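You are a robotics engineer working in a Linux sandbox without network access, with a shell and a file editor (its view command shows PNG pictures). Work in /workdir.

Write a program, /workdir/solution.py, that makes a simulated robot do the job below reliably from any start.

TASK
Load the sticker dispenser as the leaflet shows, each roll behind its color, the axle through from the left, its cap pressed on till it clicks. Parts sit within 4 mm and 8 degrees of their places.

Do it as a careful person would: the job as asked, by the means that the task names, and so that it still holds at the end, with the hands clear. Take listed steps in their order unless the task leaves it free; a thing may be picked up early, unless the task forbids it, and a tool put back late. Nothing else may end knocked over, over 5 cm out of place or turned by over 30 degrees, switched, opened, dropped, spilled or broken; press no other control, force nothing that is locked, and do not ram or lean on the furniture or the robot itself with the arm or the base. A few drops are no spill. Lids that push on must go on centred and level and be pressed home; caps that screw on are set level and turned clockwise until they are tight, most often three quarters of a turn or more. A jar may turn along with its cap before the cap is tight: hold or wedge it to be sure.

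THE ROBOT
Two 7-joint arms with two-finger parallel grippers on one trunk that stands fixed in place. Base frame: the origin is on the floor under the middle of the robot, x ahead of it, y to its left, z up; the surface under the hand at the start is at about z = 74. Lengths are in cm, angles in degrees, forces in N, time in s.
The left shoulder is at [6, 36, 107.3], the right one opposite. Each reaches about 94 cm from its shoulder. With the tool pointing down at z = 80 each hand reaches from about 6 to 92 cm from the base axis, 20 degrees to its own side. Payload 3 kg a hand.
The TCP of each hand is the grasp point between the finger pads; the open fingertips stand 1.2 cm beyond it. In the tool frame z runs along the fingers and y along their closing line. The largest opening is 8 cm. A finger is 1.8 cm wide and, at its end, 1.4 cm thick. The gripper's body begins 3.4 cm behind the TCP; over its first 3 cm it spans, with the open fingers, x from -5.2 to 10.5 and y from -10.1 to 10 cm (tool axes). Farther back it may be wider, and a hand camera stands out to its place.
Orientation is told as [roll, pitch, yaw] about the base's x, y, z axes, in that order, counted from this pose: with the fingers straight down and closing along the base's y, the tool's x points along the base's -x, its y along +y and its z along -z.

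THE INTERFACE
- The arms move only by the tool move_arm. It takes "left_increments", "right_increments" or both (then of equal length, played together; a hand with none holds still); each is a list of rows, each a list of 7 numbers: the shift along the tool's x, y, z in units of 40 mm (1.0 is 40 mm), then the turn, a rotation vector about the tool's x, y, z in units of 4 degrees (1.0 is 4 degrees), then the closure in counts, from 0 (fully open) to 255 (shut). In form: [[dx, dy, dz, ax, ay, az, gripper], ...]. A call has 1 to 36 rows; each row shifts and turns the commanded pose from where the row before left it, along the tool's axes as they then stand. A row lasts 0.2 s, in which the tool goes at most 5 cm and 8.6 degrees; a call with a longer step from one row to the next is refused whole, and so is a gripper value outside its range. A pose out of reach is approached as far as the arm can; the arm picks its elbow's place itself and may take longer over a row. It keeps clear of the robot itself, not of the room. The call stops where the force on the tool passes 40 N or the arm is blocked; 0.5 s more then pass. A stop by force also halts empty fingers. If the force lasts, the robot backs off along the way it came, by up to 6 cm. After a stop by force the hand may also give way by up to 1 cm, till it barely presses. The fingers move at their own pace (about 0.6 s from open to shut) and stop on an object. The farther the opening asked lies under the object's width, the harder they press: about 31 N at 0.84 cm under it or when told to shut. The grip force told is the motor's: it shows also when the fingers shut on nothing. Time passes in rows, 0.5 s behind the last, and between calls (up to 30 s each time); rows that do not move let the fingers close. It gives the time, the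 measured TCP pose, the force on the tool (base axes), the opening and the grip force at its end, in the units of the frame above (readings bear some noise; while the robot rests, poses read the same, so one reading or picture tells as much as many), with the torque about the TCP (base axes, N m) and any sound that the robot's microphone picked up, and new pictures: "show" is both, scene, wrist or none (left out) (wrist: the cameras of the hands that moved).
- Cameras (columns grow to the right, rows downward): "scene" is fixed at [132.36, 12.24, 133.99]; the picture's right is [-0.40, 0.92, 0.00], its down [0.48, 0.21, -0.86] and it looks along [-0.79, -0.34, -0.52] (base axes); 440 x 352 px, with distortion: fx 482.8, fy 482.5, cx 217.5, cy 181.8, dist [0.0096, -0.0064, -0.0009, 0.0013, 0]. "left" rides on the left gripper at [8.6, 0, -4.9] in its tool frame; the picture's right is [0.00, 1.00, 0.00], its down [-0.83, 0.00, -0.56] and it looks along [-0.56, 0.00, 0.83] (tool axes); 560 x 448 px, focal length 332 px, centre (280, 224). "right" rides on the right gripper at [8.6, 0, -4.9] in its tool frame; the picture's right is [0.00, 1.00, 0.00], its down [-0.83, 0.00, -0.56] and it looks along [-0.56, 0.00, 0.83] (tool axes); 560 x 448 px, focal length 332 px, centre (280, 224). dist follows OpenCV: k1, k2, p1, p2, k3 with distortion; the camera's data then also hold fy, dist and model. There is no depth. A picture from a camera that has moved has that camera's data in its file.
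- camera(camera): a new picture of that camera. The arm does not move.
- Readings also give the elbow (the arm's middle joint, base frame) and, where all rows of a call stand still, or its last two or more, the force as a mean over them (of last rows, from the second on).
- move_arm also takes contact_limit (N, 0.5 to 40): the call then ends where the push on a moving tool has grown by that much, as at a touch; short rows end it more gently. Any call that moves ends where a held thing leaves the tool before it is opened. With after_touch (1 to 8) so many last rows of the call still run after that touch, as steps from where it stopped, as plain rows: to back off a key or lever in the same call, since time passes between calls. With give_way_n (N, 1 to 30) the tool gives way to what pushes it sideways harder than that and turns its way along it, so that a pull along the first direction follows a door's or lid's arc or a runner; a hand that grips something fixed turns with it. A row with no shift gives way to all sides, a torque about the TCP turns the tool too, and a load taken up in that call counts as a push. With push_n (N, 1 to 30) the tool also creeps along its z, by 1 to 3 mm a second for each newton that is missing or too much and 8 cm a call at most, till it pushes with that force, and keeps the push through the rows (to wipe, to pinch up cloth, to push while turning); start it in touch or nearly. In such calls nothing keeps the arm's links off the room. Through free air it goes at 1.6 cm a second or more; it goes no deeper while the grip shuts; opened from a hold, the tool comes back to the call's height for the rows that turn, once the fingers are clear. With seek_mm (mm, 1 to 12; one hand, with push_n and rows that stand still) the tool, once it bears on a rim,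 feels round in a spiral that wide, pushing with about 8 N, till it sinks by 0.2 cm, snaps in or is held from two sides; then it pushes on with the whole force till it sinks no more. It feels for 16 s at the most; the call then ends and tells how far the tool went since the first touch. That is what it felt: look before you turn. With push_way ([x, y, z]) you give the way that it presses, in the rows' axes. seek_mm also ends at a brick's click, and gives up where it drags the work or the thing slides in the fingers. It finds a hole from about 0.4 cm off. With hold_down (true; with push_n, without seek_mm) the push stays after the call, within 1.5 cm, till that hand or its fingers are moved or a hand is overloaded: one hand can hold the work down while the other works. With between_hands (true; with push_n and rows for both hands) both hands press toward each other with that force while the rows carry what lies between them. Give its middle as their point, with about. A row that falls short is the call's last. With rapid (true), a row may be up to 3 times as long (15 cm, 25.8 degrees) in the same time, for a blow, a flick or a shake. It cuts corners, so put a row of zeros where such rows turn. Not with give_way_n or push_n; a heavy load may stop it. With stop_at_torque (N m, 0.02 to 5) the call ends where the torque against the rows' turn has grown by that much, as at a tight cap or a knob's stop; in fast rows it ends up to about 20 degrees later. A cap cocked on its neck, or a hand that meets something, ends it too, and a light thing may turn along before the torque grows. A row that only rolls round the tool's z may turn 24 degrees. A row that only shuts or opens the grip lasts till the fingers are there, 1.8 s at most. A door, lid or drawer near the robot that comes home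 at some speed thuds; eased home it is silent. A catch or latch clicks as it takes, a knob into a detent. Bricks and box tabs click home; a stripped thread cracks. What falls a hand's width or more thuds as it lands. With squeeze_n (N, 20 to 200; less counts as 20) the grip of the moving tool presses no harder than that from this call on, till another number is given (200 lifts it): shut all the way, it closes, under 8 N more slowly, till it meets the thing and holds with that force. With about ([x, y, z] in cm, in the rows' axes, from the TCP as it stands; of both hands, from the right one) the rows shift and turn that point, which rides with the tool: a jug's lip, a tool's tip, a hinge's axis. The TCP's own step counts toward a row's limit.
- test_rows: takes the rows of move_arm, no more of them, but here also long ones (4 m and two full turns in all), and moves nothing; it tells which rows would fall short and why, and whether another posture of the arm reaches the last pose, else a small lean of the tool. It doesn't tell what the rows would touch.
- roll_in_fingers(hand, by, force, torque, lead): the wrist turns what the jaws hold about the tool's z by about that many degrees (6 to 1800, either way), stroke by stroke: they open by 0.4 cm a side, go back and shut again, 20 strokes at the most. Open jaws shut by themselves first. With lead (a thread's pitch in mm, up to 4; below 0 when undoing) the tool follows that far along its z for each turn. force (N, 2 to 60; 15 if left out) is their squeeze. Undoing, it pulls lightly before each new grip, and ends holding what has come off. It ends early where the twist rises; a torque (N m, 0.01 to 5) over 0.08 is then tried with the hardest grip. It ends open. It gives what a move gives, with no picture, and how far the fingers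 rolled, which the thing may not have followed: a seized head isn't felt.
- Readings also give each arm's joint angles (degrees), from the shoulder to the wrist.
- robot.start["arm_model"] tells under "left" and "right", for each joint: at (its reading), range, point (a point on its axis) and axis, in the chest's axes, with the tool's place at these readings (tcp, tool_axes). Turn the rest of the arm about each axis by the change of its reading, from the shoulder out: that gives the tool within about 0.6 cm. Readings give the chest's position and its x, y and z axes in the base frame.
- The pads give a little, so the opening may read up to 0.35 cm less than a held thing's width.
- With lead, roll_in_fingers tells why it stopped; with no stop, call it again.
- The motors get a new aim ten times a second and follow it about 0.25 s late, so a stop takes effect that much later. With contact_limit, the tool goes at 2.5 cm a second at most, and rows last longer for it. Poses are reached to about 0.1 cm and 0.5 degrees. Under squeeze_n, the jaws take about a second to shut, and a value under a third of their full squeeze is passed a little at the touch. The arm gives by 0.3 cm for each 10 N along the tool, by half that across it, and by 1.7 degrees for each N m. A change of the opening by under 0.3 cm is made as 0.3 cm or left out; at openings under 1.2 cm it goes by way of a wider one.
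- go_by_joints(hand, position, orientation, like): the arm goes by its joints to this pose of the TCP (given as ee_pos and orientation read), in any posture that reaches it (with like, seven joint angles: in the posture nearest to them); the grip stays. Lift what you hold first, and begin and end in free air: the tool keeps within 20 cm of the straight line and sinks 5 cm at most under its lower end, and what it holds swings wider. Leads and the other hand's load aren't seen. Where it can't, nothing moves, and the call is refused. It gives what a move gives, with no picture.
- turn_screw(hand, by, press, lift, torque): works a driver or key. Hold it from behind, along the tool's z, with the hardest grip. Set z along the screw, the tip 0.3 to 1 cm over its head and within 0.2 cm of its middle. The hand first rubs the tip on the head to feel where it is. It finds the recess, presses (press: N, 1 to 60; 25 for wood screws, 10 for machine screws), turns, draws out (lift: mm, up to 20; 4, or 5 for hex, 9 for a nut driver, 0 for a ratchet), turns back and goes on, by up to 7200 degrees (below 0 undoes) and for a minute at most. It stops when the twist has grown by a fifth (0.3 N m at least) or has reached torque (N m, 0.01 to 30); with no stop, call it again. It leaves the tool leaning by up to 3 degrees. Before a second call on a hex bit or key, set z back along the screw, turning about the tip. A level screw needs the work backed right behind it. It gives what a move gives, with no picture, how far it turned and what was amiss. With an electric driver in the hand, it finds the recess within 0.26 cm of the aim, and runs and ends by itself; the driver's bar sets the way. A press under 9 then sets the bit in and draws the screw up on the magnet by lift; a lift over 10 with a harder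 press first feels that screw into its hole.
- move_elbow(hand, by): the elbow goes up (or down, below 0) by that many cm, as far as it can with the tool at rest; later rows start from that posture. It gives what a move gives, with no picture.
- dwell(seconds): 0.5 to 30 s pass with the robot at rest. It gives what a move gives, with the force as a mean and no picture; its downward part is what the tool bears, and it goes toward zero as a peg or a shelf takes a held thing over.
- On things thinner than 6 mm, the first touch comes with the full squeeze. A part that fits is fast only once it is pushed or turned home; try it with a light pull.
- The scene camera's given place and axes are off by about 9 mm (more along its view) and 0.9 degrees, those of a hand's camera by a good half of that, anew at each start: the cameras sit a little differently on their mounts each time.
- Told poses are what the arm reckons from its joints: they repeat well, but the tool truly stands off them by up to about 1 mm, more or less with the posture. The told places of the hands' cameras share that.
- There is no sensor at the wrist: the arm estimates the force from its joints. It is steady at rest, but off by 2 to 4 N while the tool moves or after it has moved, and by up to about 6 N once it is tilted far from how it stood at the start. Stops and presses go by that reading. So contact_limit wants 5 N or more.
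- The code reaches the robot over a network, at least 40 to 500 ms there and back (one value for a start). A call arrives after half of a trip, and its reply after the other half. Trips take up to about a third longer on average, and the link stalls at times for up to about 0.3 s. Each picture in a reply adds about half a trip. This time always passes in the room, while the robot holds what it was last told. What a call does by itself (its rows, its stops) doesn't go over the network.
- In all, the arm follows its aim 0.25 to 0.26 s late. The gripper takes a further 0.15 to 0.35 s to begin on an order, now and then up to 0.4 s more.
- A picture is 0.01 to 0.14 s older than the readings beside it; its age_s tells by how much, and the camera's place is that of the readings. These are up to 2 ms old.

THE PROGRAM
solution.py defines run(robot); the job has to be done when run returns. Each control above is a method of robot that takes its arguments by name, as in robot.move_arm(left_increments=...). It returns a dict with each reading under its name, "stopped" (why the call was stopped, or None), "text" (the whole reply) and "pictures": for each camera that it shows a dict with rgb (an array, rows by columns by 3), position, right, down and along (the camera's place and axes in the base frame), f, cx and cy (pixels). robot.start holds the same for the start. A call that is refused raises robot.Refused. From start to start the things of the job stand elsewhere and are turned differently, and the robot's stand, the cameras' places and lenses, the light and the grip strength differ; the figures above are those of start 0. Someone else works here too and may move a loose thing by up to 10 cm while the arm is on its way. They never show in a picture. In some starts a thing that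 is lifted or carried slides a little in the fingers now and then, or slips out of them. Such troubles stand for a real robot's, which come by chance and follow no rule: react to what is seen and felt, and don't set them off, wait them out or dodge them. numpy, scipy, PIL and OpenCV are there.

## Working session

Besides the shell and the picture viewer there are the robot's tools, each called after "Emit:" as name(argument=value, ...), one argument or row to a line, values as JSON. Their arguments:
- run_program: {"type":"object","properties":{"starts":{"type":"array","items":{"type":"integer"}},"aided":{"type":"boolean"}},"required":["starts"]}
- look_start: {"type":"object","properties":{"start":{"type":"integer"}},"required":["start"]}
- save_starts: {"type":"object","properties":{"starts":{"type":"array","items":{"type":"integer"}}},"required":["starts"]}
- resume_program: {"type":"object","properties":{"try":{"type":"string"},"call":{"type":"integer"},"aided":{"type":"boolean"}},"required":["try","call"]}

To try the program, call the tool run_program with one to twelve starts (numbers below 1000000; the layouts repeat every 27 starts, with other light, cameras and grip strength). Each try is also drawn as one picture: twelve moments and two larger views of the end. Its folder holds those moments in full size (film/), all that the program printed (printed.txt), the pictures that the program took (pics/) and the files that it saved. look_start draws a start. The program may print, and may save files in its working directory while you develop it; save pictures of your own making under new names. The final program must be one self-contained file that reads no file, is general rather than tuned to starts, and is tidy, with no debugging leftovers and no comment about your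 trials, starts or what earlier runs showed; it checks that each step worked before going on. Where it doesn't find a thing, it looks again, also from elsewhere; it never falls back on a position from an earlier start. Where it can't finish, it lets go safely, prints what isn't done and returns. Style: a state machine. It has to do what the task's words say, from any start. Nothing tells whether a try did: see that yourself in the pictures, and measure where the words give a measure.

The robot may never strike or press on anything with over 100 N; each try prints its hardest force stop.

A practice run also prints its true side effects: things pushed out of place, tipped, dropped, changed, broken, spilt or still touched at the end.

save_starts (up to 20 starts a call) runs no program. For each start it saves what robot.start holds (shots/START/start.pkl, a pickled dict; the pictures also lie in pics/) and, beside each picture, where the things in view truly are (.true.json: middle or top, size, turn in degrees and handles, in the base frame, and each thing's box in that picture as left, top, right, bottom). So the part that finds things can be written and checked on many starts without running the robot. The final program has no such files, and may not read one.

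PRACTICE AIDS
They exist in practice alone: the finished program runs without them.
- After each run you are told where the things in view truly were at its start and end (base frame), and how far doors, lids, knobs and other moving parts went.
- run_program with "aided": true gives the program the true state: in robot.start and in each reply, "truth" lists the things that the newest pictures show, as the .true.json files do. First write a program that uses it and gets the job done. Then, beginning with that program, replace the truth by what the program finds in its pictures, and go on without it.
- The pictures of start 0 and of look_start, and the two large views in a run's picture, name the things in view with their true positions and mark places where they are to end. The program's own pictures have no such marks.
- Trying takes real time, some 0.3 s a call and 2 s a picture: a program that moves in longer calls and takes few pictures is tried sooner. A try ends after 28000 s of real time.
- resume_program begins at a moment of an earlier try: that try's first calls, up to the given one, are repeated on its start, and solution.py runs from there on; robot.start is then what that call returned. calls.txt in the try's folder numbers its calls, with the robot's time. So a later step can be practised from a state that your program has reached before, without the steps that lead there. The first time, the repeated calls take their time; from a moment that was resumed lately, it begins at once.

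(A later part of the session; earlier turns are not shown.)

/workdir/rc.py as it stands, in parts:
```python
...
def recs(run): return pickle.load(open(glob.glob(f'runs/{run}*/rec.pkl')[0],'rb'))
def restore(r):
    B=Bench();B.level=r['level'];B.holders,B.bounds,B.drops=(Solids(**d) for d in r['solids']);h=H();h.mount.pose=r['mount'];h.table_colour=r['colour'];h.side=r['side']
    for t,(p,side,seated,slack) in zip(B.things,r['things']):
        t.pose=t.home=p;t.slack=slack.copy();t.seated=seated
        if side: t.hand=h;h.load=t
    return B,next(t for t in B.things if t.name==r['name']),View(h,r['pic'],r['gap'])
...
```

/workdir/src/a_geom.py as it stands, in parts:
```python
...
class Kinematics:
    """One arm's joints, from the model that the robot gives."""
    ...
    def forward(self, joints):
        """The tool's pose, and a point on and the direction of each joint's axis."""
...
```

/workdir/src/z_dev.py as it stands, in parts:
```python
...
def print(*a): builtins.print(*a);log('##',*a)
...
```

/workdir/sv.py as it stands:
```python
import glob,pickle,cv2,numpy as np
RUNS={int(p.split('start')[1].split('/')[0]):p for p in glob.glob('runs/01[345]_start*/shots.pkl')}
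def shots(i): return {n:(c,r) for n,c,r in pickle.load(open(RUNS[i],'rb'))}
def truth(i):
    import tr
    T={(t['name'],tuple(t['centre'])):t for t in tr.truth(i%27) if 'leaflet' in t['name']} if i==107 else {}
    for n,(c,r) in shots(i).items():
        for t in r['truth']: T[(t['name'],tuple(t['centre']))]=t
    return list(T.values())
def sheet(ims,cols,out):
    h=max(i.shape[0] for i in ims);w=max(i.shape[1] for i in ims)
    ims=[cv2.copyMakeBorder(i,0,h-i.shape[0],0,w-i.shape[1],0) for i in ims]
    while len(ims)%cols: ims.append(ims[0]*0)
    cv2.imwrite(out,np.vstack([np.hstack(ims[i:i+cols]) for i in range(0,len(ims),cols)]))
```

```bash
cd /workdir; cat src/e_plan.py
```

```text
HOVER, LIFT = 9, 12
EASY = np.array([(-140, -75, -140, 48, -140, 18, -185), (140, 75, 140, 155, 140, 150, 95)])

Choice = collections.namedtuple("Choice", "part placing site hand grasp pick backing")


def gripper_balls(opening):
    """Balls (x, y, z, radius) in the tool's axes that enclose the gripper with some room to spare."""
    def across(*offsets):
        return np.outer((-1, 1), opening / 2 + np.array(offsets)).ravel()
    return np.vstack([grid(span(0.85), across(0.05, 1.32), [1.1], [0.15]), grid([0], across(0.7), [0.2], [0.9]),
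                      grid([0], across(1.5), [-2.3], [1.3]), grid(span(1.4), steps(9.6, 2.4), [-3.9], [1.1]),
                      grid([0], steps(8, 4), [-8.5], [3.2]), grid([0], [0], (-14, -19, -24), [5.6]),
                      [(-3.6, 0, -6.3, 2.9), (5, 0, -7, 2.8), (9.2, 0, -6.6, 3.4)]])


def arm_balls(hand, joints, opening):
    """The middles and radii of balls that enclose a gripper, its load and its forearm."""
    tool, points, axes = hand.kinematics.forward(joints)
    balls = gripper_balls(opening)
    if hand.load:
        balls = np.r_[balls, np.insert(carry(hand.load.pose, hand.load.shape.edges(X + Y)[0][::6]), 3, 0.8, 1)]
    forearm = np.linspace(points[..., 3, :], points[..., 5, :], 6, axis=-2)
    housing = points[..., 5:6, :] + 6.5 * axes[..., 5:6, :]
    return np.concatenate([carry(tool, balls[:, :3]), forearm, housing], -2), np.r_[balls[:, 3], [9] * 7]


def clearance(obstacles, middles, radii):
    return (obstacles.distance(middles) - radii).min(-1)


def tightness(room):
    """The cost of having so little room."""
    return np.where(room > 0, np.maximum(0, 1 - room / 1.5) ** 2, np.inf)


def strain(hand, joints):
    """The cost of a posture: it grows toward the joints' limits."""
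    cost = ((np.maximum(0, np.maximum(EASY[0] - joints, joints - EASY[1])) / 10) ** 2).sum(-1)
    within = ((joints > hand.kinematics.low + 4) & (joints < hand.kinematics.high - 4)).all(-1)
    return np.where(within, cost, np.inf)


def raised(pose, height):
    return shift(0, 0, height) @ pose


class Planner:
    """Chooses where the dispenser stands, which hand takes a part and how, and the ways through the air."""

    def __init__(self, bench, hands):
        self.bench, self.hands = bench, hands

    def other(self, hand):
        return self.hands[hand is self.hands[0]]

    def parked(self, hand):
        return block(span(12), span(11), (-4, 50)).at(shift(*where(hand.park)))

    def rate(self, hand, poses, opening, obstacles):
        """The cost of a hand's passing through rows of poses (the last but two axes), and its balls there."""
        joints = hand.kinematics.solve(poses)
        costs = strain(hand, joints).max(-1)
        middles, radii = arm_balls(hand, np.nan_to_num(joints), opening)
        able = np.isfinite(costs)
        costs[able] += tightness(clearance(obstacles, middles[able], radii).min(-1))
        return costs, middles, radii

    def backings(self, hand, backing, sites, obstacles, middles, radii):
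        """The cost and the number of the best way to back the work at each site, beside the other hand's balls."""
        costs, own, own_radii = self.rate(hand, sites[:, None, None] @ backing.ways, backing.opening, obstacles)
        room = np.linalg.norm(own[:, :, -1, -13:, None] - middles[:, None, None, -13:], axis=-1)
        costs += tightness((room - own_radii[-13:, None] - radii[-13:]).min((-1, -2)))
        return costs.min(1), costs.argmin(1)

    def puttings(self, hand, placing, grasp, sites, obstacles):
        """The cost of a placing at each site, and the number of the way by which the other hand backs it."""
        helper, poses = self.other(hand), sites[:, None] @ placing.seat @ placing.way @ grasp.pose
        costs, middles, radii = self.rate(hand, poses, placing.play, obstacles + self.parked(helper))
        backings, able = np.zeros(len(sites), int), np.isfinite(costs)
        if placing.backing:
            more, backings[able] = self.backings(helper, placing.backing, sites[able], obstacles, middles[able, -1], radii)
            costs[able] += more
        return costs + grasp.cost, backings

    def takings(self, hand, part, grasp, obstacles):
        """The poses from above that give a grasp of a part, each with its cost and the arm's balls."""
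        picks = part.pose @ part.likeness @ grasp.pose
        picks = picks[(picks[:, 2, 2] < -0.7) & (abs(picks[:, 2, 1]) < 0.3)]
        costs, middles, radii = self.rate(hand, shift(0, 0, [0, LIFT]) @ picks[:, None], grasp.opening,
                                          obstacles + self.parked(self.other(hand)))
        return [(picks[k], costs[k] + 10 * abs(picks[k, 2, 1]), middles[k, 0], radii)
                for k in np.flatnonzero(np.isfinite(costs))]

    def choose(self, part, placing, sites, extra=0):
        """The best way to take a part to one of the sites, which may have extra costs; None if there is none."""
        bench, options = self.bench, [(np.inf, None)]
        beside = bench.obstacles(part, *bench.dispenser) if placing is part.fitting else bench.obstacles(part)
        for hand, grasp in itertools.product(self.hands, placing.grasps):
            takings = self.takings(hand, part, grasp, bench.obstacles(part))
            if takings:
                costs, backings = self.puttings(hand, placing, grasp, sites, beside)
                k = np.argmin(costs + extra)
                options += [((costs + extra)[k] + cost + np.sum(np.divide(apart(hand.pose, pick), (100, 300))),
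                             Choice(part, placing, sites[k], hand, grasp, pick, backings[k]))
                            for pick, cost, _, _ in takings]
        return min(options, key=lambda option: option[0])[1]

    def ease(self, part, sites):
        """The least cost of fitting a part, in its turn, for the dispenser at each of the sites."""
        bench, never = self.bench, np.full(len(sites), np.inf)
        built = bench.in_order[:bench.in_order.index(part)]
        dispenser = sum((other.shape.solids.at(other.fitting.seat) for other in built), Solids())
        obstacles = bench.obstacles(part, *built)

        def taking(hand, grasp):
            return np.min([never] + [cost + tightness(clearance(dispenser, carry(inverse(sites), middles), radii))
                                     for _, cost, middles, radii in self.takings(hand, part, grasp, obstacles)], 0)

        turns = itertools.product(self.hands, part.turning.grasps if part.turning else ())
        turned, least = np.min([never] + [taking(hand, grasp) for hand, grasp in turns], 0), never
        for hand, grasp in itertools.product(self.hands, part.fitting.grasps):
            costs = np.minimum(turned, taking(hand, grasp))
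            able = np.isfinite(costs)
            costs[able] += self.puttings(hand, part.fitting, grasp, sites[able], obstacles)[0]
            least = np.minimum(least, costs)
        return least

    def free_sites(self, part, halves, step, yaws):
        """Poses on the table with free ground of the given half sizes, and the costs of their tightness."""
        bench = self.bench
        spots = grid(np.arange(36, 80, step), steps(32, step), [bench.level])
        taken = bench.solids(part) + bench.bounds + bench.drops
        spots = spots[taken.distance(spots) > min(halves)]
        sites = (shift(*spots.T)[:, None] @ turn(Z, np.arange(0, 360, yaws))).reshape(-1, 4, 4)
        room = taken.distance(carry(sites, grid(*(np.linspace(*span(half), 5) for half in halves), [0.5]))).min(-1)
        return sites[room > 1.2], tightness((room[room > 1.2] - 1.2) / 2)

    def site(self):
        """The place for the dispenser where all parts are easiest to put in; where it stands if that will do."""
        bench, frame = self.bench, self.bench.frame
        sites, costs = self.free_sites(frame, (7.5, 5.5), 2, 15)
        sites, costs = np.r_[[frame.pose], sites], np.r_[-3, costs]
        for part, kept in ((bench.axle, 400), (bench.cap, 150), (frame, 80), *((part, 40) for part in bench.parts[:5]),
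                           (bench.bar, 1)):
            more = self.ease(part, sites)
            if part is frame:
                more[np.all(sites == frame.pose, (1, 2))] = 0
            best = np.argsort(costs + more)[:kept]
            sites, costs = sites[best], (costs + more)[best]
        self.cost = costs[0]
        return sites[0] if np.isfinite(costs[0]) else None

    def turning(self, part):
        """The best way to turn a part over on free ground, from where it can then be taken and fitted."""
        bench = self.bench
        sites, costs = self.free_sites(part, (2.5, 3.5), 3, 30)
        costs += np.linalg.norm(where(sites) - where(part.pose), axis=1) / 30
        near = np.argsort(costs)[:600]
        sites, costs, then = sites[near], costs[near], np.full(len(near), np.inf)
        for hand, grasp in itertools.product(self.hands, part.fitting.grasps):
            putting, _ = self.puttings(hand, part.fitting, grasp, bench.frame.pose[None],
                                       bench.obstacles(part, *bench.dispenser))
            if np.isfinite(putting[0]):
                picks = shift(0, 0, [0, LIFT]) @ (sites @ part.rests[1] @ grasp.pose)[:, None]
                then = np.minimum(then, putting + self.rate(hand, picks, grasp.opening + 1.5, bench.obstacles(part))[0])
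        return self.choose(part, part.turning, sites, costs + then)

    def routes(self, hand, goal):
        """Yields lists of (pose, joints) by which a hand can swing to the goal through free air, the shortest first."""
        obstacles = self.bench.obstacles()
        ends = (where(hand.pose) + where(goal)) / 2
        halfway = hand.kinematics.forward((hand.joints + np.nan_to_num(hand.kinematics.solve(goal))) / 2)[0]
        halfway = shift(*ends - where(halfway)) @ halfway
        lists = [[*first, *middle, *last, goal] for first in ([], [raised(hand.pose, 10)])
                 for middle in ([], [raised(halfway, 5)], [raised(halfway, 18)], [hand.park])
                 for last in ([], [raised(goal, 10)])]
        for poses in sorted(lists, key=len):
            stops = hand.kinematics.solve(np.array(poses))
            if not np.isfinite(strain(hand, stops)).all():
                continue
            path = np.linspace(np.r_[[hand.joints], stops[:-1]], stops, 24)
            tips = where(hand.kinematics.forward(path)[0])
            astray = np.linalg.norm(tips - np.linspace(tips[0], tips[-1], 24), axis=-1).max()
            sunk = (np.minimum(tips[0, :, 2], tips[-1, :, 2]) - tips[..., 2]).max()
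            room = clearance(obstacles, *arm_balls(hand, path, hand.gap))
            if astray < 18 and sunk < 4 and room.min() > min(1.5, room[0, 0] - 0.2, room[-1, -1] - 0.2):
                yield list(zip(poses, stops))
```

```bash
cd /workdir; cat src/f_hand.py src/g_job.py
```

```text
TOUCH = 12


class Setback(Exception):
    """A step that did not work out."""


class Hand:
    """One arm with its gripper and camera. pose is where the tool is read to be, aim where it was last sent."""

    def __init__(self, robot, side, park):
        self.robot, self.side, self.park = robot, side, park
        self.kinematics = Kinematics(robot.start, side)
        self.mount = Body(None, MOUNT, [0.5] * 6, self)
        self.table_colour = self.load = None
        self.note(robot.start)
        self.aim, self.opening = self.pose, 8

    def note(self, reply):
        self.pose = shift(*reply[self.side + "_ee_pos"]) @ FINGERS_DOWN
        self.pose[:3, :3] = Rotation.from_euler("xyz", reply[self.side + "_orientation"], True).apply(self.pose[:3, :3].T).T
        self.joints = np.array(reply[self.side + "_joint angles"])
        self.force = np.array(reply[self.side + "_wrist_force"])
        self.gap = reply[self.side + "_finger_gap"]

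    def look(self):
        return View(self, self.robot.camera(camera=self.side)["pictures"][self.side], self.gap)

    def rows(self, goal, count):
        poses = np.r_[[self.aim], between(self.aim, goal, count)]
        return [[*(where(step) / 4).tolist(), *(np.degrees(rotvec(step)) / 4).tolist(), round(255 * (1 - self.opening / 8))]
                for step in inverse(poses[:-1]) @ poses[1:]]

    def slide(self, goal, stride=2.5, **limits):
        """Moves the tool straight to the goal. Tells whether nothing stopped it."""
        distance, angle = apart(self.aim, goal)
        count = int(np.clip(np.ceil(max(distance / stride, angle / 5)), 1, 36))
        return not move(self.robot, {self: goal}, count, **limits)["stopped"]

    def feel(self, goal):
        """Moves the tool slowly toward the goal till it touches something. Returns how far it is short."""
        for _ in range(3):
            force = self.force
            if self.slide(goal, 0.5, contact_limit=TOUCH) or np.linalg.norm(self.force - force) > TOUCH / 2:
                break
        return apart(self.pose, goal)[0]

    def settle(self, goal):
        """Takes up what the arm lags behind its aim."""
        for _ in range(4):
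            distance, angle = apart(self.pose, goal)
            if distance + angle / 8 < 0.08:
                break
            self.aim = self.pose
            self.slide(goal)

    def grip(self, opening):
        self.opening = opening
        self.slide(self.aim)

    def swing(self, goal, joints):
        """Goes to the goal by the joints."""
        angles = Rotation.from_matrix((goal @ FINGERS_DOWN)[:3, :3]).as_euler("xyz", True)
        reply = self.robot.go_by_joints(hand=self.side, position=where(goal).tolist(), orientation=angles.tolist(),
                                        like=joints.tolist())
        self.note(self.robot.dwell(seconds=0.5))
        self.aim = self.pose if reply["stopped"] else goal
        if reply["stopped"]:
            raise Setback(f"the {self.side} arm was stopped on its way ({reply['stopped']})")


def move(robot, goals, count, **limits):
    """Moves one or both hands straight to their goals, in so many rows."""
    reply = robot.move_arm(**{hand.side + "_increments": hand.rows(goal, count) for hand, goal in goals.items()}, **limits)
    for hand, goal in goals.items():
        hand.note(reply)
        hand.aim = hand.pose if reply["stopped"] else goal
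    return reply


# For each hand: where its camera stands, the point of the table that it looks at, and its yaw.
OUTLOOKS = {"right": [((44, -20, 117), (47, -19), 0), ((60, -17, 116), (76, -17), 0), ((58, -22, 114), (60, 2), 80)],
            "left": [((44, 6, 117), (48, 2), -10), ((58, 12, 116), (75, 6), -20), ((52, 4, 115), (58, -26), -75)]}
NUDGES = [(0, 0)] + [(reach * np.cos(angle), reach * np.sin(angle)) for reach, first in ((0.14, 0), (0.28, 0.5))
                     for angle in (np.array([0, 2, 1, 3]) + first) * np.pi / 2]

State = enum.Enum("State", "SURVEY PLAN APPROACH GRASP CARRY BACK_UP INSERT PRESS RELEASE VERIFY RECOVER END")


def outlook(eye, target, yaw):
    """The tool pose that sets the camera at the eye, looking at the target."""
    x, y, z = turn(Z, -yaw)[:3, :3] @ np.subtract(target, eye)
    camera = shift(*eye) @ turn(Z, yaw) @ turn(X, np.degrees(np.arctan2(y, -z)))
    camera = camera @ turn(Y, -np.degrees(np.arctan2(x, np.hypot(y, z)))) @ FINGERS_DOWN @ turn(Z, 90)
    return camera @ inverse(MOUNT)


class Job:
    """The state machine. Each state's method does one step, checks it, and returns the next state."""

    def __init__(self, robot):
        self.robot, self.bench = robot, Bench()
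        self.hands = [Hand(robot, "right", pointing(42, -28, 130)), Hand(robot, "left", pointing(42, 30, 130))]
        self.planner = Planner(self.bench, self.hands)
        self.choice, self.arranged, self.setbacks = None, False, 0

    def run(self):
        state = State.SURVEY
        while state is not State.END:
            try:
                state = getattr(self, state.name.lower())()
            except (Setback, self.robot.Refused) as setback:
                print(f"Setback in {state.name}: {setback}")
                self.setbacks += 1
                state = State.RECOVER if self.setbacks < 6 else State.END
        missing = [part.name for part in self.bench.parts if not part.seated]
        print("Not in place: " + ", ".join(missing) if missing else "The dispenser is loaded.")

    # Moving about and looking.

    def travel(self, hand, goal):
        if max(np.divide(apart(hand.aim, goal), (3, 15))) < 1:
            return hand.slide(goal)
        for route in self.planner.routes(hand, goal):
            try:
                hand.swing(*route[0])
            except self.robot.Refused:
                continue
            for stop in route[1:]:
                hand.swing(*stop)
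            return True
        raise Setback(f"no free way for the {hand.side} arm")

    def park(self, hand):
        if apart(hand.aim, hand.park)[0] > 1:
            self.travel(hand, hand.park)

    def look_round(self):
        views = []
        for hand in self.hands:
            self.park(self.planner.other(hand))
            hand.grip(8)
            for eye, target, yaw in OUTLOOKS[hand.side]:
                self.travel(hand, outlook(eye, (*target, self.bench.level), yaw))
                views.append(hand.look())
        return views

    def check_grip(self):
        part, hand, grasp = self.choice.part, self.choice.hand, self.choice.grasp
        if abs(hand.gap - grasp.width) > 0.5:
            raise Setback(f"the {part.name} is not in the fingers")

    def tool_poses(self):
        """The way of the tool for the part as it lies in the fingers."""
        part, placing = self.choice.part, self.choice.placing
        site = self.bench.frame.pose if part in self.bench.parts and placing is part.fitting else self.choice.site
        return site @ placing.seat @ placing.way @ inverse(part.pose)

    # The states.

    def survey(self):
        bench = self.bench
        for hand in self.hands:
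            hand.slide(raised(hand.aim, max(1, 108 - where(hand.aim)[2])))
        views = self.look_round()
        for hand in self.hands:
            calibrate_on_fingers(hand, [view for view in views if view.hand is hand])
        bench.frame.slack[2] = 0.5
        for thing in bench.things:
            if thing is bench.axle:
                bench.lay_out(views)
            bench.search(thing, views, thing.rests[:1])
            if thing.pose is None:
                raise Setback(f"the {thing.name} is not to be seen")
            if thing is bench.frame:
                calibrate(bench, views, (10, 8, 6, 4, 3, 2, 2))
            if thing is bench.axle:
                bench.add_cradle()
        calibrate(bench, views, (3, 2, 2, 1.5))
        return State.PLAN

    def plan(self):
        bench, planner = self.bench, self.planner
        part = next((part for part in bench.parts if not part.seated), None)
        if part is None:
            for hand in self.hands:
                self.park(hand)
            return State.END
        site = bench.frame.pose if self.arranged else planner.site()
        if site is None:
            raise Setback("no place for the dispenser")
        if apart(site, bench.frame.pose)[0] > 0:
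            part = bench.frame
        else:
            self.arranged = True
        self.choice = planner.choose(part, part.fitting, site[None]) or (part.turning and planner.turning(part))
        if not self.choice:
            raise Setback(f"no way to take the {part.name}")
        return State.APPROACH

    def approach(self):
        part, hand = self.choice.part, self.choice.hand
        self.park(self.planner.other(hand))
        self.travel(hand, raised(self.choice.pick, HOVER))
        hand.grip(8)
        before = part.pose
        if self.bench.track(part, hand.look()) < FOUND:
            raise Setback(f"the {part.name} is not where it was")
        self.choice = self.choice._replace(pick=part.pose @ inverse(before) @ self.choice.pick)
        return State.GRASP

    def grasp(self):
        part, hand, grasp, pick = self.choice.part, self.choice.hand, self.choice.grasp, self.choice.pick
        hand.opening = grasp.opening
        hand.slide(raised(pick, 4.5))
        if hand.feel(pick) > 0.4:
            raise Setback(f"the fingers met something on the way to the {part.name}")
        hand.settle(pick)
        hand.grip(0)
        self.check_grip()
        hand.load, part.hand, part.pose = part, hand, inverse(grasp.pose)
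        part.slack = Body(None, None, IN_FINGERS).slack
        hand.slide(raised(pick, 3), 1)
        hand.slide(raised(pick, LIFT))
        self.check_grip()
        return State.CARRY

    def carry(self):
        part, hand = self.choice.part, self.choice.hand
        self.travel(hand, self.tool_poses()[0])
        self.check_grip()
        view = hand.look()
        self.bench.track(part, view)
        if part is not self.bench.frame and self.choice.placing is part.fitting:
            if self.bench.track(self.bench.frame, view) < FOUND:
                raise Setback("the dispenser is not where it was")
        return State.BACK_UP if self.choice.placing.backing else State.INSERT

    def backing_poses(self):
        return self.bench.frame.pose @ self.choice.placing.backing.ways[self.choice.backing]

    def back_up(self):
        helper = self.planner.other(self.choice.hand)
        above, behind, against = self.backing_poses()
        self.choice.hand.slide(self.tool_poses()[-3])
        helper.grip(self.choice.placing.backing.opening)
        self.travel(helper, above)
        if helper.feel(behind) > 0.4 or helper.feel(against) > 0.5:
            raise Setback("the other hand does not get behind the dispenser")
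        return State.INSERT

    def lead_in(self, short=0.0):
        """Leads the part along its way, to so much short of the end, feeling about where it catches."""
        part, hand = self.choice.part, self.choice.hand
        poses = self.tool_poses()
        for pose in poses[-2:-1]:
            if hand.feel(pose) > 0.4:
                raise Setback(f"the {part.name} met something on its way in")
        *_, start, end = self.tool_poses()
        along = unit(where(end) - where(start))
        across = np.array([np.cross(along, end[:3, 1]), end[:3, 1]])
        end = shift(*-short * along) @ end
        for nudge in NUDGES:
            aside = shift(*(np.array(nudge) @ across))
            hand.settle(aside @ start)
            missing = hand.feel(aside @ end)
            self.check_grip()
            if missing < (0.9 if part is self.bench.frame else 0.3):
                return
            start = shift(*-min(missing + 0.8, apart(start, end)[0]) * along) @ end
            hand.slide(aside @ start, 0.5)
        raise Setback(f"the {part.name} does not go in")

    def insert(self):
        pressed = self.choice.placing is self.bench.cap.fitting
        self.lead_in(0.2 * pressed)
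        return State.PRESS if pressed else State.RELEASE

    def press(self):
        hand, onward = self.choice.hand, self.bench.frame.pose[:3, 0]
        helper = self.planner.other(hand)
        for _ in range(10):
            reply = move(self.robot, {hand: shift(*-0.12 * onward) @ hand.aim, helper: shift(*0.12 * onward) @ helper.aim}, 1)
            if reply.get("heard") or reply["stopped"]:
                break
        move(self.robot, {hand: shift(*0.2 * onward) @ hand.aim, helper: shift(*-0.5 * onward) @ helper.aim}, 2)
        if not reply.get("heard"):
            raise Setback("the cap does not click")
        return State.RELEASE

    def release(self):
        part, placing, hand = self.choice.part, self.choice.placing, self.choice.hand
        hand.grip(placing.play)
        if placing.backing:
            helper, (above, behind, _) = self.planner.other(hand), self.backing_poses()
            helper.slide(behind)
            helper.slide(above)
            self.park(helper)
        hand.load, part.hand, part.pose = None, None, hand.pose @ part.pose
        part.slack = Body(None, None, ON_TABLE).slack
        hand.slide(raised(hand.aim, 3), 1)
        hand.slide(raised(hand.aim, HOVER - 3))
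        return State.VERIFY

    def verify(self):
        part, placing, hand, bench = self.choice.part, self.choice.placing, self.choice.hand, self.bench
        hand.grip(8)
        view = hand.look()
        if part is bench.frame:
            part.pose, self.arranged = self.choice.site, True
        elif placing is part.turning:
            part.pose = self.choice.site @ part.rests[1]
        else:
            bench.track(bench.frame, view)
            part.pose = bench.frame.pose @ placing.seat
        mark = bench.track(part, view)
        part.seated = part is not bench.frame and placing is part.fitting
        return State.PLAN

    def recover(self):
        part, hand = self.choice.part, self.choice.hand
        if hand.gap > 0.5 and hand.load or part is self.bench.frame:
            return State.END
        hand.grip(8)
        hand.load, part.hand, part.seated = None, None, True
        hand.slide(raised(hand.aim, 5))
        return State.PLAN


def run(robot):
    Job(robot).run()
```

```bash
cd /workdir; cat src/z_dev.py; cat lg.sh; cat rc.py; cat dv.py; cat t11.py; ls; ls runs 2>/dev/null | tail -20
```

```text
import pickle,time,traceback,builtins
np.set_printoptions(suppress=True,precision=2,linewidth=220)
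LOG=open('log.txt','w');REC=[];LAST={}
def log(*a): builtins.print(*a,file=LOG,flush=True)
def print(*a): builtins.print(*a);log('##',*a)
class Spy:
    def __init__(s,r): s.r=r;s.start=r.start;s.Refused=r.Refused;s.n=0
    def __getattr__(s,k):
        def call(**a):
            try: r=getattr(s.r,k)(**a)
            except s.Refused as e: log('  REFUSED',k,str(e)[:200]);raise
            s.n+=1
            if k=='camera': LAST.update(truth=r.get('truth',[]),pic=r['pictures'][a['camera']],n=s.n)
            elif k!='dwell':
                for h in ('left','right'):
                    if h+'_increments' in a or a.get('hand')==h:
                        log(f'  {s.n}',k[:2],h[0],r['time_s'],r[h+'_ee_pos'],'F',r[h+'_wrist_force'],'g',r[h+'_finger_gap'],'J',[round(v) for v in r[h+'_joint angles']] if k[0]=='g' else '',(r['stopped'] or '').replace('the force on the tool changed by as much as was asked','TOUCH').replace('; the commanded pose is now the measured','').replace("; the commanded pose now lies on the row's line",'').replace('stopped in ','')[:70],r.get('heard') or '')
            return r
        return call
def _wrap(cls,name):
    f=getattr(cls,name)
    def g(self,*a,**k):
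        t=time.process_time()
        try: return f(self,*a,**k)
        finally:
            c=self.choice
            if name=='plan' and c: log('PLANNED',c.part.name,c.hand.side,'turn' if c.placing is c.part.turning else '',[g is c.grasp for g in c.placing.grasps].index(True),where(c.pick),'->',where(c.site),round(float(heading(c.site))),'%.0fs'%(time.process_time()-t))
    setattr(cls,name,lambda self,*a,**k:(log(name.upper()),g(self,*a,**k))[1])
for st in State:
    if st is not State.END: _wrap(Job,st.name.lower())
WORD={'frame':'frame','left plate':'plate','right plate':'plate','axle':'dispenser axle','cap':'cap','guide bar':'bar','leaflet':'leaflet',**{c+' roll':c for c in BAYS}}
def _err(thing,view):
    if thing.pose is None: return 'none'
    P=thing.placed(view)@shift(0,0,3*(thing.name=='frame'));T=[t for t in LAST['truth'] if WORD[thing.name] in t['name']]
    if not T: return 'at %s %.1f'%(where(P),heading(P))
    t=min(T,key=lambda t:np.linalg.norm(t['centre']-where(P)))
    return 'err %s yaw %.1f tilt %.1f/%s'%(P[:3,:3].T@(where(P)-t['centre']),(heading(P)-t['yaw']+45)%90-45,np.degrees(np.arcsin(P[2,0])),t.get('tilt'))
def _state(b): return dict(level=b.level,solids=[vars(s) for s in (b.holders,b.bounds,b.drops)],things=[(t.pose,t.hand and t.hand.side,getattr(t,'seated',0),t.slack.copy()) for t in b.things])
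_track=Bench.track
def track(b,thing,view,*a,**k):
    st=_state(b);p0=thing.pose;e0=_err(thing,view) if thing.hand else '';m=_track(b,thing,view,*a,**k)
    log('TRACK',len(REC),thing.name,'held' if thing.hand else '','%.2f'%m,'moved %.2f %.1f'%apart(p0,thing.pose),_err(thing,view),'PRIOR '+e0 if e0 else '')
    REC.append(dict(st,name=thing.name,pic=LAST['pic'],truth=LAST['truth'],gap=view.gap,side=view.hand.side,mount=view.hand.mount.pose,colour=view.hand.table_colour,result=thing.pose,mark=m))
    if thing.hand: thing.pose=p0
    return m
Bench.track=track
_search=Bench.search
def search(b,thing,views,*a,**k):
    m=_search(b,thing,views,*a,**k);log('SEARCH',thing.name,len(views),'%.2f'%m,_err(thing,views[-1]));return m
Bench.search=search
_run=run
def run(robot):
    try: _run(Spy(robot))
    except Exception: print(traceback.format_exc()[-600:])
    pickle.dump(REC,open('rec.pkl','wb'))
grep -E "TRACK|##|row |PLANNED|REFUSED|snap|SEARCH.* [1-5] " runs/$1*/log.txt | sed 's/ J  / /; s/(.* hand)//' | cut -c1-${2:-150}
from dv import *
import glob,sys
def recs(run): return pickle.load(open(glob.glob(f'runs/{run}*/rec.pkl')[0],'rb'))
def restore(r):
    B=Bench();B.level=r['level'];B.holders,B.bounds,B.drops=(Solids(**d) for d in r['solids']);h=H();h.mount.pose=r['mount'];h.table_colour=r['colour'];h.side=r['side']
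    for t,(p,side,seated,slack) in zip(B.things,r['things']):
        t.pose=t.home=p;t.slack=slack.copy();t.seated=seated
        if side: t.hand=h;h.load=t
    return B,next(t for t in B.things if t.name==r['name']),View(h,r['pic'],r['gap'])
def show(r,sc=1,crop=False,pose=None):
    B,t,v=restore(r);t.pose=r['result'] if pose is None else pose
    scr=B.solids(t)
    im=draw(v,[(t.shape,t.placed(v),scr)],sc=sc,crop=crop);cv2.putText(im,'%s %.2f'%(r['name'],r['mark']),(4,14),0,.5,(255,255,0),1);return im
if __name__=='__main__':
    ims=[]
    for a in sys.argv[1:]:
        run,ks=a.split(':');R=recs(run);ims+=[show(R[int(k)]) for k in ks.split(',')]
    sheet(ims,3,'v/a.png')
import sv,pickle,cv2,time
from sv import sheet
for f in ('a_geom','b_shapes','c_vision','d_bench','e_plan'): exec(open(f'src/{f}.py').read())
np.set_printoptions(suppress=True,precision=2,linewidth=200)
class H:
    def __init__(s): s.mount=Body(None,MOUNT,[.5]*3+[.5]*3,s); s.table_colour=None;s.load=None
NAMES=['right0','right1','right2','left0','left1','left2']
def load(i,names=NAMES):
    S=sv.shots(i);hs={'left':H(),'right':H()}
    return hs,[View(hs[S[n][0]],S[n][1]['pictures'][S[n][0]],8.0) for n in names]
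def tposes(i):
    T=sv.truth(i);g=lambda w:[t for t in T if w in t['name']];o={}
    P=lambda t,yaw:shift(*t['centre'])@turn(Z,yaw)
    t=g('frame')[0];o['frame']=shift(0,0,-3)@P(t,t['yaw'])
    for k,t in enumerate(sorted(g('plate'),key=lambda t:t['centre'][0]+t['centre'][1])): o[f'plate{k}']=P(t,t['yaw'])
    u=g('plate')[0]['yaw']
    for c in ('green','yellow','red'): o[c]=P(g(c)[0],u)
    o['axle']=P(g('dispenser axle')[0],u)
    o['cap']=P(g('cap')[0],0)@ALONG_Z
    t=g('bar')[0];o['bar']=P(t,t['yaw'])
    t=(g('leaflet')+[dict(centre=[104.,3.,0],yaw=-92,foot_top_z=[74.])])[0];o['leaflet']=shift(*t['centre'][:2],t['foot_top_z'][0])@turn(Z,t['yaw'])@shift(0,-9.65,0)
    return o
def draw(v,items,sc=2,crop=True,screens=None,pad=14):
    im=(255*v.rgb[...,::-1]**.7).astype(np.uint8);pts=[]
    for shape,pose,scr in items:
        _,px,nr,seen=v.edges(shape,pose,scr)
        if seen.sum()<1: continue
        off,w=v.nearest_edges(px[seen],nr[seen],2);pts+=list(zip(px[seen],off,w))
    if not pts: return np.zeros((10,10,3),np.uint8)
    a=np.array([p[0] for p in pts]);lo=np.maximum(a.min(0)-pad,0).astype(int) if crop else np.zeros(2,int);hi=(a.max(0)+pad).astype(int) if crop else v.size
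    im=cv2.resize(im[lo[1]:hi[1],lo[0]:hi[0]],None,fx=sc,fy=sc,interpolation=cv2.INTER_CUBIC)
    for q,of,w in pts: cv2.circle(im,tuple(np.round(((q-lo+.5)*sc-.5)*16).astype(int).tolist()),18,(0,255,0) if w>0 and abs(of)<.7 else (0,0,255),-1,cv2.LINE_AA,4)
    return im[::-1,::-1].copy()
def dims(build,p0,obs,reaches,fixed=(),sig=.05):
    """obs: (view,pose,screens)"""
    p=dict(p0);keys=[k for k in p if k not in fixed]
    for reach in reaches:
        sh=build(p);ds=[build({**p,k:p[k]+1e-5}) for k in keys];J=[];R=[];W=[]
        for v,pose,scr in obs:
            pts,px,nr,seen=v.edges(sh,pose,scr)
            if seen.sum()<4: continue
            off,w=v.nearest_edges(px[seen],nr[seen],reach);eye=where(inverse(pose)@v.camera)
            J.append(np.stack([((v.project(carry(pose,d.edges(eye)[0]))[0]-px)*nr).sum(1)[seen]/1e-5 if len(d.edges(eye)[0])==len(px) else 0*off for d in ds],1));R.append(off);W.append(w)
        J,R,W=map(np.concatenate,(J,R,W));e=R
        for _ in range(5):
            w=W/(1+(e/(.3*reach))**2);x=np.linalg.solve(J.T*w@J+np.eye(len(keys))/sig**2,J.T@(w*R));e=R-J@x
        for k,d in zip(keys,x): p[k]+=d
    print('res %.2f'%np.median(abs(e[W>0])),{k:round(float(v),3) for k,v in p.items()})
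    return p
SH={'frame':frame_shape(),'plate0':plate_shape(),'plate1':plate_shape(),'axle':axle_shape(),'cap':cap_shape(),'bar':bar_shape(),**{c:roll_shape(c) for c in BAYS}}
def everything(name='cal1.pkl'):
    cal=pickle.load(open(name,'rb'));D={}
    for i in cal:
        hs,V=load(i)
        for h in hs: hs[h].mount.pose=cal[i][0][h]
        D[i]=(hs,V,cal[i][1])
    return D
def others(P,n,v): return sum((SH[m].solids.at(P[m]) for m in SH if m!=n),v.fingers)
from dv import *
import sys
KEY=['frame','leaflet','green','yellow','red','plate0','plate1','axle','cap','bar']
def setup(i):
    m,P,tc,(lvl,ho,bo,dr,row)=pickle.load(open(f'v/cal_{i}.pkl','rb'));B=Bench();B.level=lvl;B.row=row
    B.holders,B.bounds,B.drops=(Solids(**d) for d in (ho,bo,dr))
    for k,t in zip(KEY,B.things): t.pose=P[k]
    st=sv.shots(i)['sleft'][1];hs=[]
    for side,y in (('left',30),('right',-28)):
        h=H();h.side=side;h.kinematics=Kinematics(st,side);h.park=h.pose=pointing(42,y,130);h.joints=h.kinematics.solve(h.pose);h.gap=8;hs.append(h)
    return B,Planner(B,hs)
if __name__=='__main__':
  for i in map(int,sys.argv[1:]):
    B,PL=setup(i);t0=time.time();s=PL.site();t1=time.time()-t0
    if s is None: print(i,'none');continue
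    out=[]
    f0=B.frame.pose;t0=time.time()
    for p in B.in_order:
        if p is B.frame and (s==p.pose).all(): out.append('stay');continue
        cost=PL.ease(p,s[None])[0]
        if p is B.cap:
            c=PL.turning(p)
            if c is None: out.append('NOTURN');continue
            out.append('T'+c.hand.side[0]+str(where(c.site)[:2].astype(int)));p.pose=c.site@p.rests[1]
        c=PL.choose(p,p.fitting,s[None])
        if c is None: out.append('NONE');continue
        out.append('%s%d:%.1f'%(c.hand.side[0],[g is c.grasp for g in p.fitting.grasps].index(True),cost))
        if p is B.frame: p.pose=s
        else: p.seated=True
    print(i,'%.0f+%.0fs'%(t1,time.time()-t0),'%.1f'%PL.cost,where(f0)[:2].astype(int),round(heading(f0)),'->',where(s)[:2].astype(int),round(heading(s)),*out,flush=True)
ba.py
cal0.pkl
cal1.pkl
dv.py
f2.py
f3.py
fitdim.py
frame0.pkl
frame1.pkl
hand.py
kin.py
lay.py
lg.sh
mk.sh
mn.py
pads.pkl
pics
rc.py
rect.py
runs
shots
solution.py
src
start0
sv.py
t1.py
t10.py
t11.py
t12.py
t13.py
t14.py
t2.py
t3.py
t4.py
t5.py
t6.py
t7.py
t8.py
t9.py
tr.py
v
vs.py
014_start118
014_start119
015_start120
015_start121
015_start122
015_start123
015_start124
015_start125
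015_start126
016_start101
016_start113
017_start101
017_start104
017_start113
018_start102
018_start104
018_start107
018_start113
018_start119
018_start125
```

```bash
cd /workdir; ls runs/018_start107 runs/018_start107/film; sh lg.sh 018_start107 200 | tail -40; tail -30 runs/018_start107/log.txt | cut -c1-220
```

```text
runs/018_start107:
calls.txt
film
film.png
log.txt
pics
printed.txt
rec.pkl
solution.py

runs/018_start107/film:
00_0s.png
01_23s.png
02_57s.png
03_83s.png
04_104s.png
05_127s.png
06_160s.png
07_190s.png
08_240s.png
09_300s.png
10_350s.png
11_431s.png
PLANNED right plate left  0 [70.82 18.81 80.72] -> [59.93  2.15 73.82] -89 0s
TRACK 8 right plate  0.48 moved 0.31 3.7 err [-0.08  0.05 -0.04] yaw 0.1 tilt 0.0/0 
TRACK 9 right plate held 0.44 moved 0.34 1.9 err [ 0.19 -0.2   0.09] yaw -0.2 tilt -2.3/0 PRIOR err [ 0.15 -0.19 -0.26] yaw -0.3 tilt -0.4/0
TRACK 10 frame  0.53 moved 0.06 0.1 err [ 0.15 -0.15 -0.19] yaw 0.6 tilt -0.3/0 
TRACK 11 frame  0.53 moved 0.05 0.0 err [ 0.17 -0.11 -0.17] yaw 0.5 tilt -0.3/0 
TRACK 12 right plate  0.38 moved 0.14 0.1 err [ 0.15 -0.05 -0.05] yaw 0.6 tilt -0.3/0 
PLANNED green roll right  1 [ 77.5  -22.41  78.03] -> [59.91  2.14 73.83] -89 0s
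TRACK 13 green roll  0.35 moved 0.32 0.9 err [ 0.26 -0.02 -0.27] yaw 33.9 tilt -0.0/90 
TRACK 14 green roll held 0.40 moved 0.47 0.3 err [-0.06 -0.07  0.1 ] yaw 24.9 tilt 0.1/90 PRIOR err [-0.14 -0.08 -0.36] yaw 24.6 tilt -0.1/90
TRACK 15 frame  0.35 moved 0.30 0.5 err [-0.1  -0.07 -0.03] yaw 0.1 tilt -0.2/0 
TRACK 16 frame  0.41 moved 0.03 0.1 err [-0.09 -0.05 -0.05] yaw 0.1 tilt -0.1/0 
TRACK 17 green roll  0.18 moved 0.00 0.0 err [-0.33 -0.06  0.01] yaw -0.9 tilt -0.1/90 
PLANNED yellow roll right  1 [ 77.84 -10.35  78.18] -> [59.96  2.39 73.95] -90 0s
TRACK 18 yellow roll  0.27 moved 0.18 0.4 err [ 0.2   0.07 -0.14] yaw 34.8 tilt -0.0/90 
TRACK 19 yellow roll held 0.31 moved 0.32 0.7 err [-0.1  -0.01  0.07] yaw 28.9 tilt 0.7/90 PRIOR err [-0.1  -0.02 -0.25] yaw 28.8 tilt -0.1/90
TRACK 20 frame  0.37 moved 0.03 0.3 err [-0.1  -0.07 -0.02] yaw 0.1 tilt 0.2/0 
TRACK 21 frame  0.41 moved 0.02 0.1 err [-0.1  -0.06 -0.01] yaw 0.1 tilt 0.3/0 
TRACK 22 yellow roll  0.23 moved 0.02 2.0 err [-0.19 -0.07  0.05] yaw 3.1 tilt 0.3/90 
PLANNED red roll right  1 [ 77.67 -16.37  78.12] -> [59.95  2.38 73.99] -90 0s
TRACK 23 red roll  0.33 moved 0.24 1.2 err [-0.25  0.05 -0.19] yaw 33.0 tilt 0.0/90 
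TRACK 24 red roll held 0.31 moved 0.34 0.4 err [-0.13 -0.01  0.09] yaw 25.3 tilt 0.6/90 PRIOR err [-0.18 -0.02 -0.25] yaw 25.0 tilt 0.4/90
TRACK 25 frame  0.31 moved 0.05 0.1 err [-0.15 -0.05 -0.  ] yaw 0.2 tilt 0.2/0 
TRACK 26 frame  0.36 moved 0.01 0.1 err [-0.14 -0.06 -0.01] yaw 0.1 tilt 0.2/0 
TRACK 27 red roll  0.34 moved 0.25 0.1 err [ 0.02 -0.04  0.17] yaw -0.0 tilt 0.1/90 
PLANNED axle left  3 [70.06 12.98 76.45] -> [59.95  2.43 73.99] -90 0s
TRACK 28 axle  0.62 moved 0.37 0.4 err [ 0.32 -0.1  -0.23] yaw 0.2 tilt -0.0/90 
TRACK 29 axle held 0.38 moved 0.22 0.1 err [ 0.37 -0.21 -0.13] yaw 0.1 tilt 0.2/90 PRIOR err [ 0.4  -0.22 -0.35] yaw 0.2 tilt 0.2/90
TRACK 30 frame  0.40 moved 0.42 0.5 err [ 0.27 -0.08 -0.15] yaw 0.6 tilt 0.1/0 
TRACK 31 frame  0.44 moved 0.04 0.2 err [ 0.25 -0.12 -0.15] yaw 0.7 tilt -0.1/0 
TRACK 32 axle  0.51 moved 0.21 0.9 err [ 0.16  0.   -0.05] yaw 1.6 tilt -0.1/90 
PLANNED cap left turn 0 [ 68.63 -14.05  75.49] -> [78.    0.   73.82] -150 1s
TRACK 33 cap  0.44 moved 0.51 6.0 err [-0.29 -0.08 -0.4 ] yaw 34.8 tilt 90.0/0 
TRACK 34 cap held 0.62 moved 0.47 2.8 err [ 0.   -0.11 -0.17] yaw -43.9 tilt 21.1/66 PRIOR err [-0.33 -0.1  -0.51] yaw -44.0 tilt 23.9/66
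  235 mo l 381.0 [77.37, -0.47, 76.35] F [0.4, 0.4, 0.1] g 2.21 row 4 : the arm was blocked one 
  239 mo l 386.3 [77.59, -0.27, 76.38] F [-0.4, -0.2, 0.3] g 2.21 row 4 : the arm was blocked one 
  249 mo l 398.9 [77.39, -0.22, 76.35] F [-0.6, -0.6, 0.3] g 2.21 row 4 : the arm was blocked one 
  260 mo l 413.2 [77.71, -0.47, 76.57] F [-0.7, 0.4, -0.9] g 2.21 row 4 : the arm was blocked (forearm on something outside)  
  266 mo l 421.5 [77.9, -0.99, 76.69] F [-0.6, 0.7, -0.8] g 2.21 row 4 : the arm was blocked (forearm on something outside)  
## Setback in INSERT: the cap does not go in
## Not in place: cap, guide bar
  247 mo l 396.3 [77.55, -0.49, 77.38] F [0.1, -0.4, -3.1] g 2.21 J   
  248 mo l 397.4 [77.37, -0.17, 77.32] F [0.2, -1.1, -1.6] g 2.21 J   
  249 mo l 398.9 [77.39, -0.22, 76.35] F [-0.6, -0.6, 0.3] g 2.21 J  row 4 (left hand): the arm was blocked one 
  250 mo l 400.1 [77.45, -0.61, 76.46] F [0.2, 0.3, -2.1] g 2.21 J   
  251 mo l 401.7 [77.36, -0.18, 77.31] F [-0.4, 0.1, -2.2] g 2.21 J   
  252 mo l 402.7 [77.41, -0.64, 77.42] F [-0.2, 0.8, -1.3] g 2.21 J   
  253 mo l 403.8 [77.36, -0.57, 77.34] F [0.4, -0.5, -1.2] g 2.21 J   
  254 mo l 405.5 [77.4, -0.91, 76.46] F [-0.1, -0.3, -0.3] g 2.21 J   
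  255 mo l 407.1 [77.35, -0.51, 77.28] F [0.7, -0.3, -2.1] g 2.21 J   
  256 mo l 408.1 [77.47, -0.08, 77.4] F [-0.4, -0.7, -1.5] g 2.21 J   
  257 mo l 409.1 [77.59, -0.01, 77.22] F [0.3, -0.1, -1.1] g 2.21 J   
  258 mo l 410.1 [77.56, -0.13, 77.36] F [0.0, 0.5, -1.6] g 2.21 J   
  259 mo l 411.2 [77.49, 0.02, 77.36] F [0.8, 0.0, -1.3] g 2.21 J   
  260 mo l 413.2 [77.71, -0.47, 76.57] F [-0.7, 0.4, -0.9] g 2.21 J  row 4 (left hand): the arm was blocked (forearm on something outside)  
  261 mo l 414.7 [77.69, -0.43, 76.47] F [0.3, 0.0, -1.0] g 2.21 J   
  262 mo l 416.5 [77.48, 0.02, 77.19] F [0.5, -0.3, -1.9] g 2.21 J   
  263 mo l 417.5 [77.7, -0.44, 77.33] F [0.2, 0.2, -1.7] g 2.21 J   
  264 mo l 418.5 [77.77, -0.36, 77.38] F [0.4, -0.4, -0.9] g 2.21 J   
  265 mo l 419.6 [77.73, -0.4, 77.34] F [0.5, -0.1, -0.8] g 2.21 J   
  266 mo l 421.5 [77.9, -0.99, 76.69] F [-0.6, 0.7, -0.8] g 2.21 J  row 4 (left hand): the arm was blocked (forearm on something outside)  
  267 mo l 422.9 [77.88, -0.69, 76.63] F [0.0, -0.6, -2.1] g 2.21 J   
  268 mo l 424.5 [77.68, -0.22, 77.18] F [0.3, -0.7, -2.9] g 2.21 J   
  269 mo l 425.5 [77.24, -0.28, 77.23] F [0.3, -0.7, -1.4] g 2.21 J   
  270 mo l 426.5 [77.16, -0.28, 77.41] F [0.6, -0.4, -1.7] g 2.21 J   
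  271 mo l 427.5 [77.14, -0.27, 77.31] F [0.4, -1.0, -0.8] g 2.21 J   
  272 mo l 429.1 [77.23, -0.61, 76.37] F [-0.2, 0.8, -1.0] g 2.21 J   
  273 mo l 430.8 [77.1, -0.23, 77.25] F [-0.6, 0.2, -2.9] g 2.21 J   
## Setback in INSERT: the cap does not go in
RECOVER
## Not in place: cap, guide bar
```

View /workdir/start0/pics/000_scene.png

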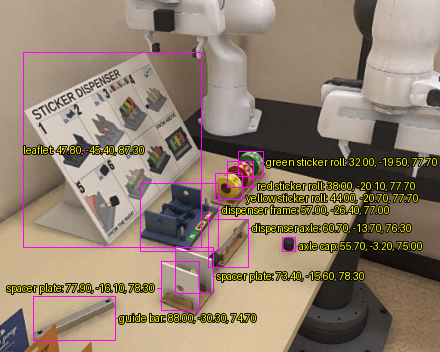

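```bash
cd /workdir; grep -n -A22 "PLANNED cap left turn" runs/018_start107/log.txt | cut -c1-200; cat > t15.py <<'E'
from t11 import *
from rc import *
R=recs('018_start107');B,t,v=restore(R[34])
st=sv.shots(107)['sleft'][1]
K=Kinematics(st,'left');print(K.points,K.axes,K.at,K.low,K.high)
tool,p,a=K.forward(K.at);print(p,a,tool)
E
python t15.py
```

```text
259:PLANNED cap left turn 0 [ 68.63 -14.05  75.49] -> [78.    0.   73.82] -150 1s
260-APPROACH
261-  211 go l 347.2 [68.59, -14.07, 84.5] F [-1.6, -0.3, -3.1] g 8.0 J [37, 58, -2, 65, 28, 49, -77]  
262-  213 mo l 349.6 [68.6, -14.07, 84.48] F [-1.7, -0.2, -3.1] g 8.0 J   
263-TRACK 33 cap  0.44 moved 0.51 6.0 err [-0.29 -0.08 -0.4 ] yaw 34.8 tilt 90.0/0 
264-GRASP
265-  215 mo l 351.9 [68.36, -14.41, 79.93] F [-1.1, -1.4, -1.6] g 3.99 J   
266-  216 mo l 354.5 [68.4, -14.39, 75.49] F [0.2, -2.0, -0.9] g 3.99 J   
267-  217 mo l 355.5 [68.32, -14.46, 75.48] F [-0.4, 0.4, 0.7] g 3.99 J   
268-  218 mo l 356.6 [68.36, -14.5, 75.48] F [0.3, 0.5, 1.3] g 3.99 J   
269-  219 mo l 357.6 [68.35, -14.49, 75.48] F [-0.1, -1.7, 1.1] g 3.99 J   
270-  220 mo l 358.6 [68.34, -14.48, 75.48] F [1.3, -1.7, 2.8] g 3.99 J   
271-  221 mo l 360.0 [68.23, -14.46, 75.49] F [-2.3, 1.1, 4.0] g 2.21 J   
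272-  222 mo l 361.4 [68.23, -14.44, 78.06] F [-0.1, -0.7, -3.3] g 2.21 J   
273-  223 mo l 363.0 [68.3, -14.36, 87.1] F [-1.4, -1.5, -3.3] g 2.21 J   
274-CARRY
275-  224 go l 366.1 [77.46, -0.31, 91.14] F [0.6, -0.3, -0.8] g 2.21 J [32, 50, 0, 74, -56, 48, -81]  
276-  226 go l 368.7 [77.4, -0.36, 81.1] F [-0.5, 0.3, 0.2] g 2.21 J [34, 60, -2, 70, -59, 44, -75]  
277-TRACK 34 cap held 0.62 moved 0.47 2.8 err [ 0.   -0.11 -0.17] yaw -43.9 tilt 21.1/66 PRIOR err [-0.33 -0.1  -0.51] yaw -44.0 tilt 23.9/66
278-INSERT
279-  229 mo l 371.6 [77.4, -0.32, 81.08] F [-0.7, 0.1, 0.3] g 2.21 J   
280-  230 mo l 374.6 [77.61, -0.64, 76.48] F [0.8, 0.8, -0.9] g 2.21 J   
281-  231 mo l 376.2 [77.46, -0.25, 77.33] F [-0.1, -0.8, -2.2] g 2.21 J   
[[ 6.   36.    0.  ]
 [ 6.   36.    0.  ]
 [ 2.11 36.68 31.35]
 [ 9.94 34.28 32.38]
 [45.48 23.65 19.48]
 [45.48 23.65 19.48]
 [53.93 21.17  8.79]] [[ 0.    0.   -1.  ]
 [ 0.17  0.99  0.  ]
 [ 0.12 -0.02 -0.99]
 [ 0.29  0.96  0.02]
 [-0.82  0.24  0.52]
 [ 0.28  0.96  0.  ]
 [-0.    0.    1.  ]] [  9.89  -7.18   7.12 128.41   1.04  58.7   16.4 ] [-164.  -99. -164.    6. -164.  -33. -209.] [164.  99. 164. 174. 164. 179. 119.]
[[  6.    36.01 107.31]
 [  6.    36.01 107.31]
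 [  2.11  36.69 138.66]
 [  9.94  34.29 139.69]
 [ 45.48  23.64 126.79]
 [ 45.48  23.64 126.79]
 [ 53.93  21.16 116.1 ]] [[ 0.    0.   -1.  ]
 [ 0.17  0.99  0.  ]
 [ 0.12 -0.02 -0.99]
 [ 0.29  0.96  0.02]
 [-0.82  0.24  0.52]
 [ 0.28  0.96  0.  ]
 [-0.    0.    1.  ]] [[ -1.     0.     0.    53.93]
 [  0.     1.    -0.    21.16]
 [ -0.     0.    -1.   106.1 ]
 [  0.     0.     0.     1.  ]]
```

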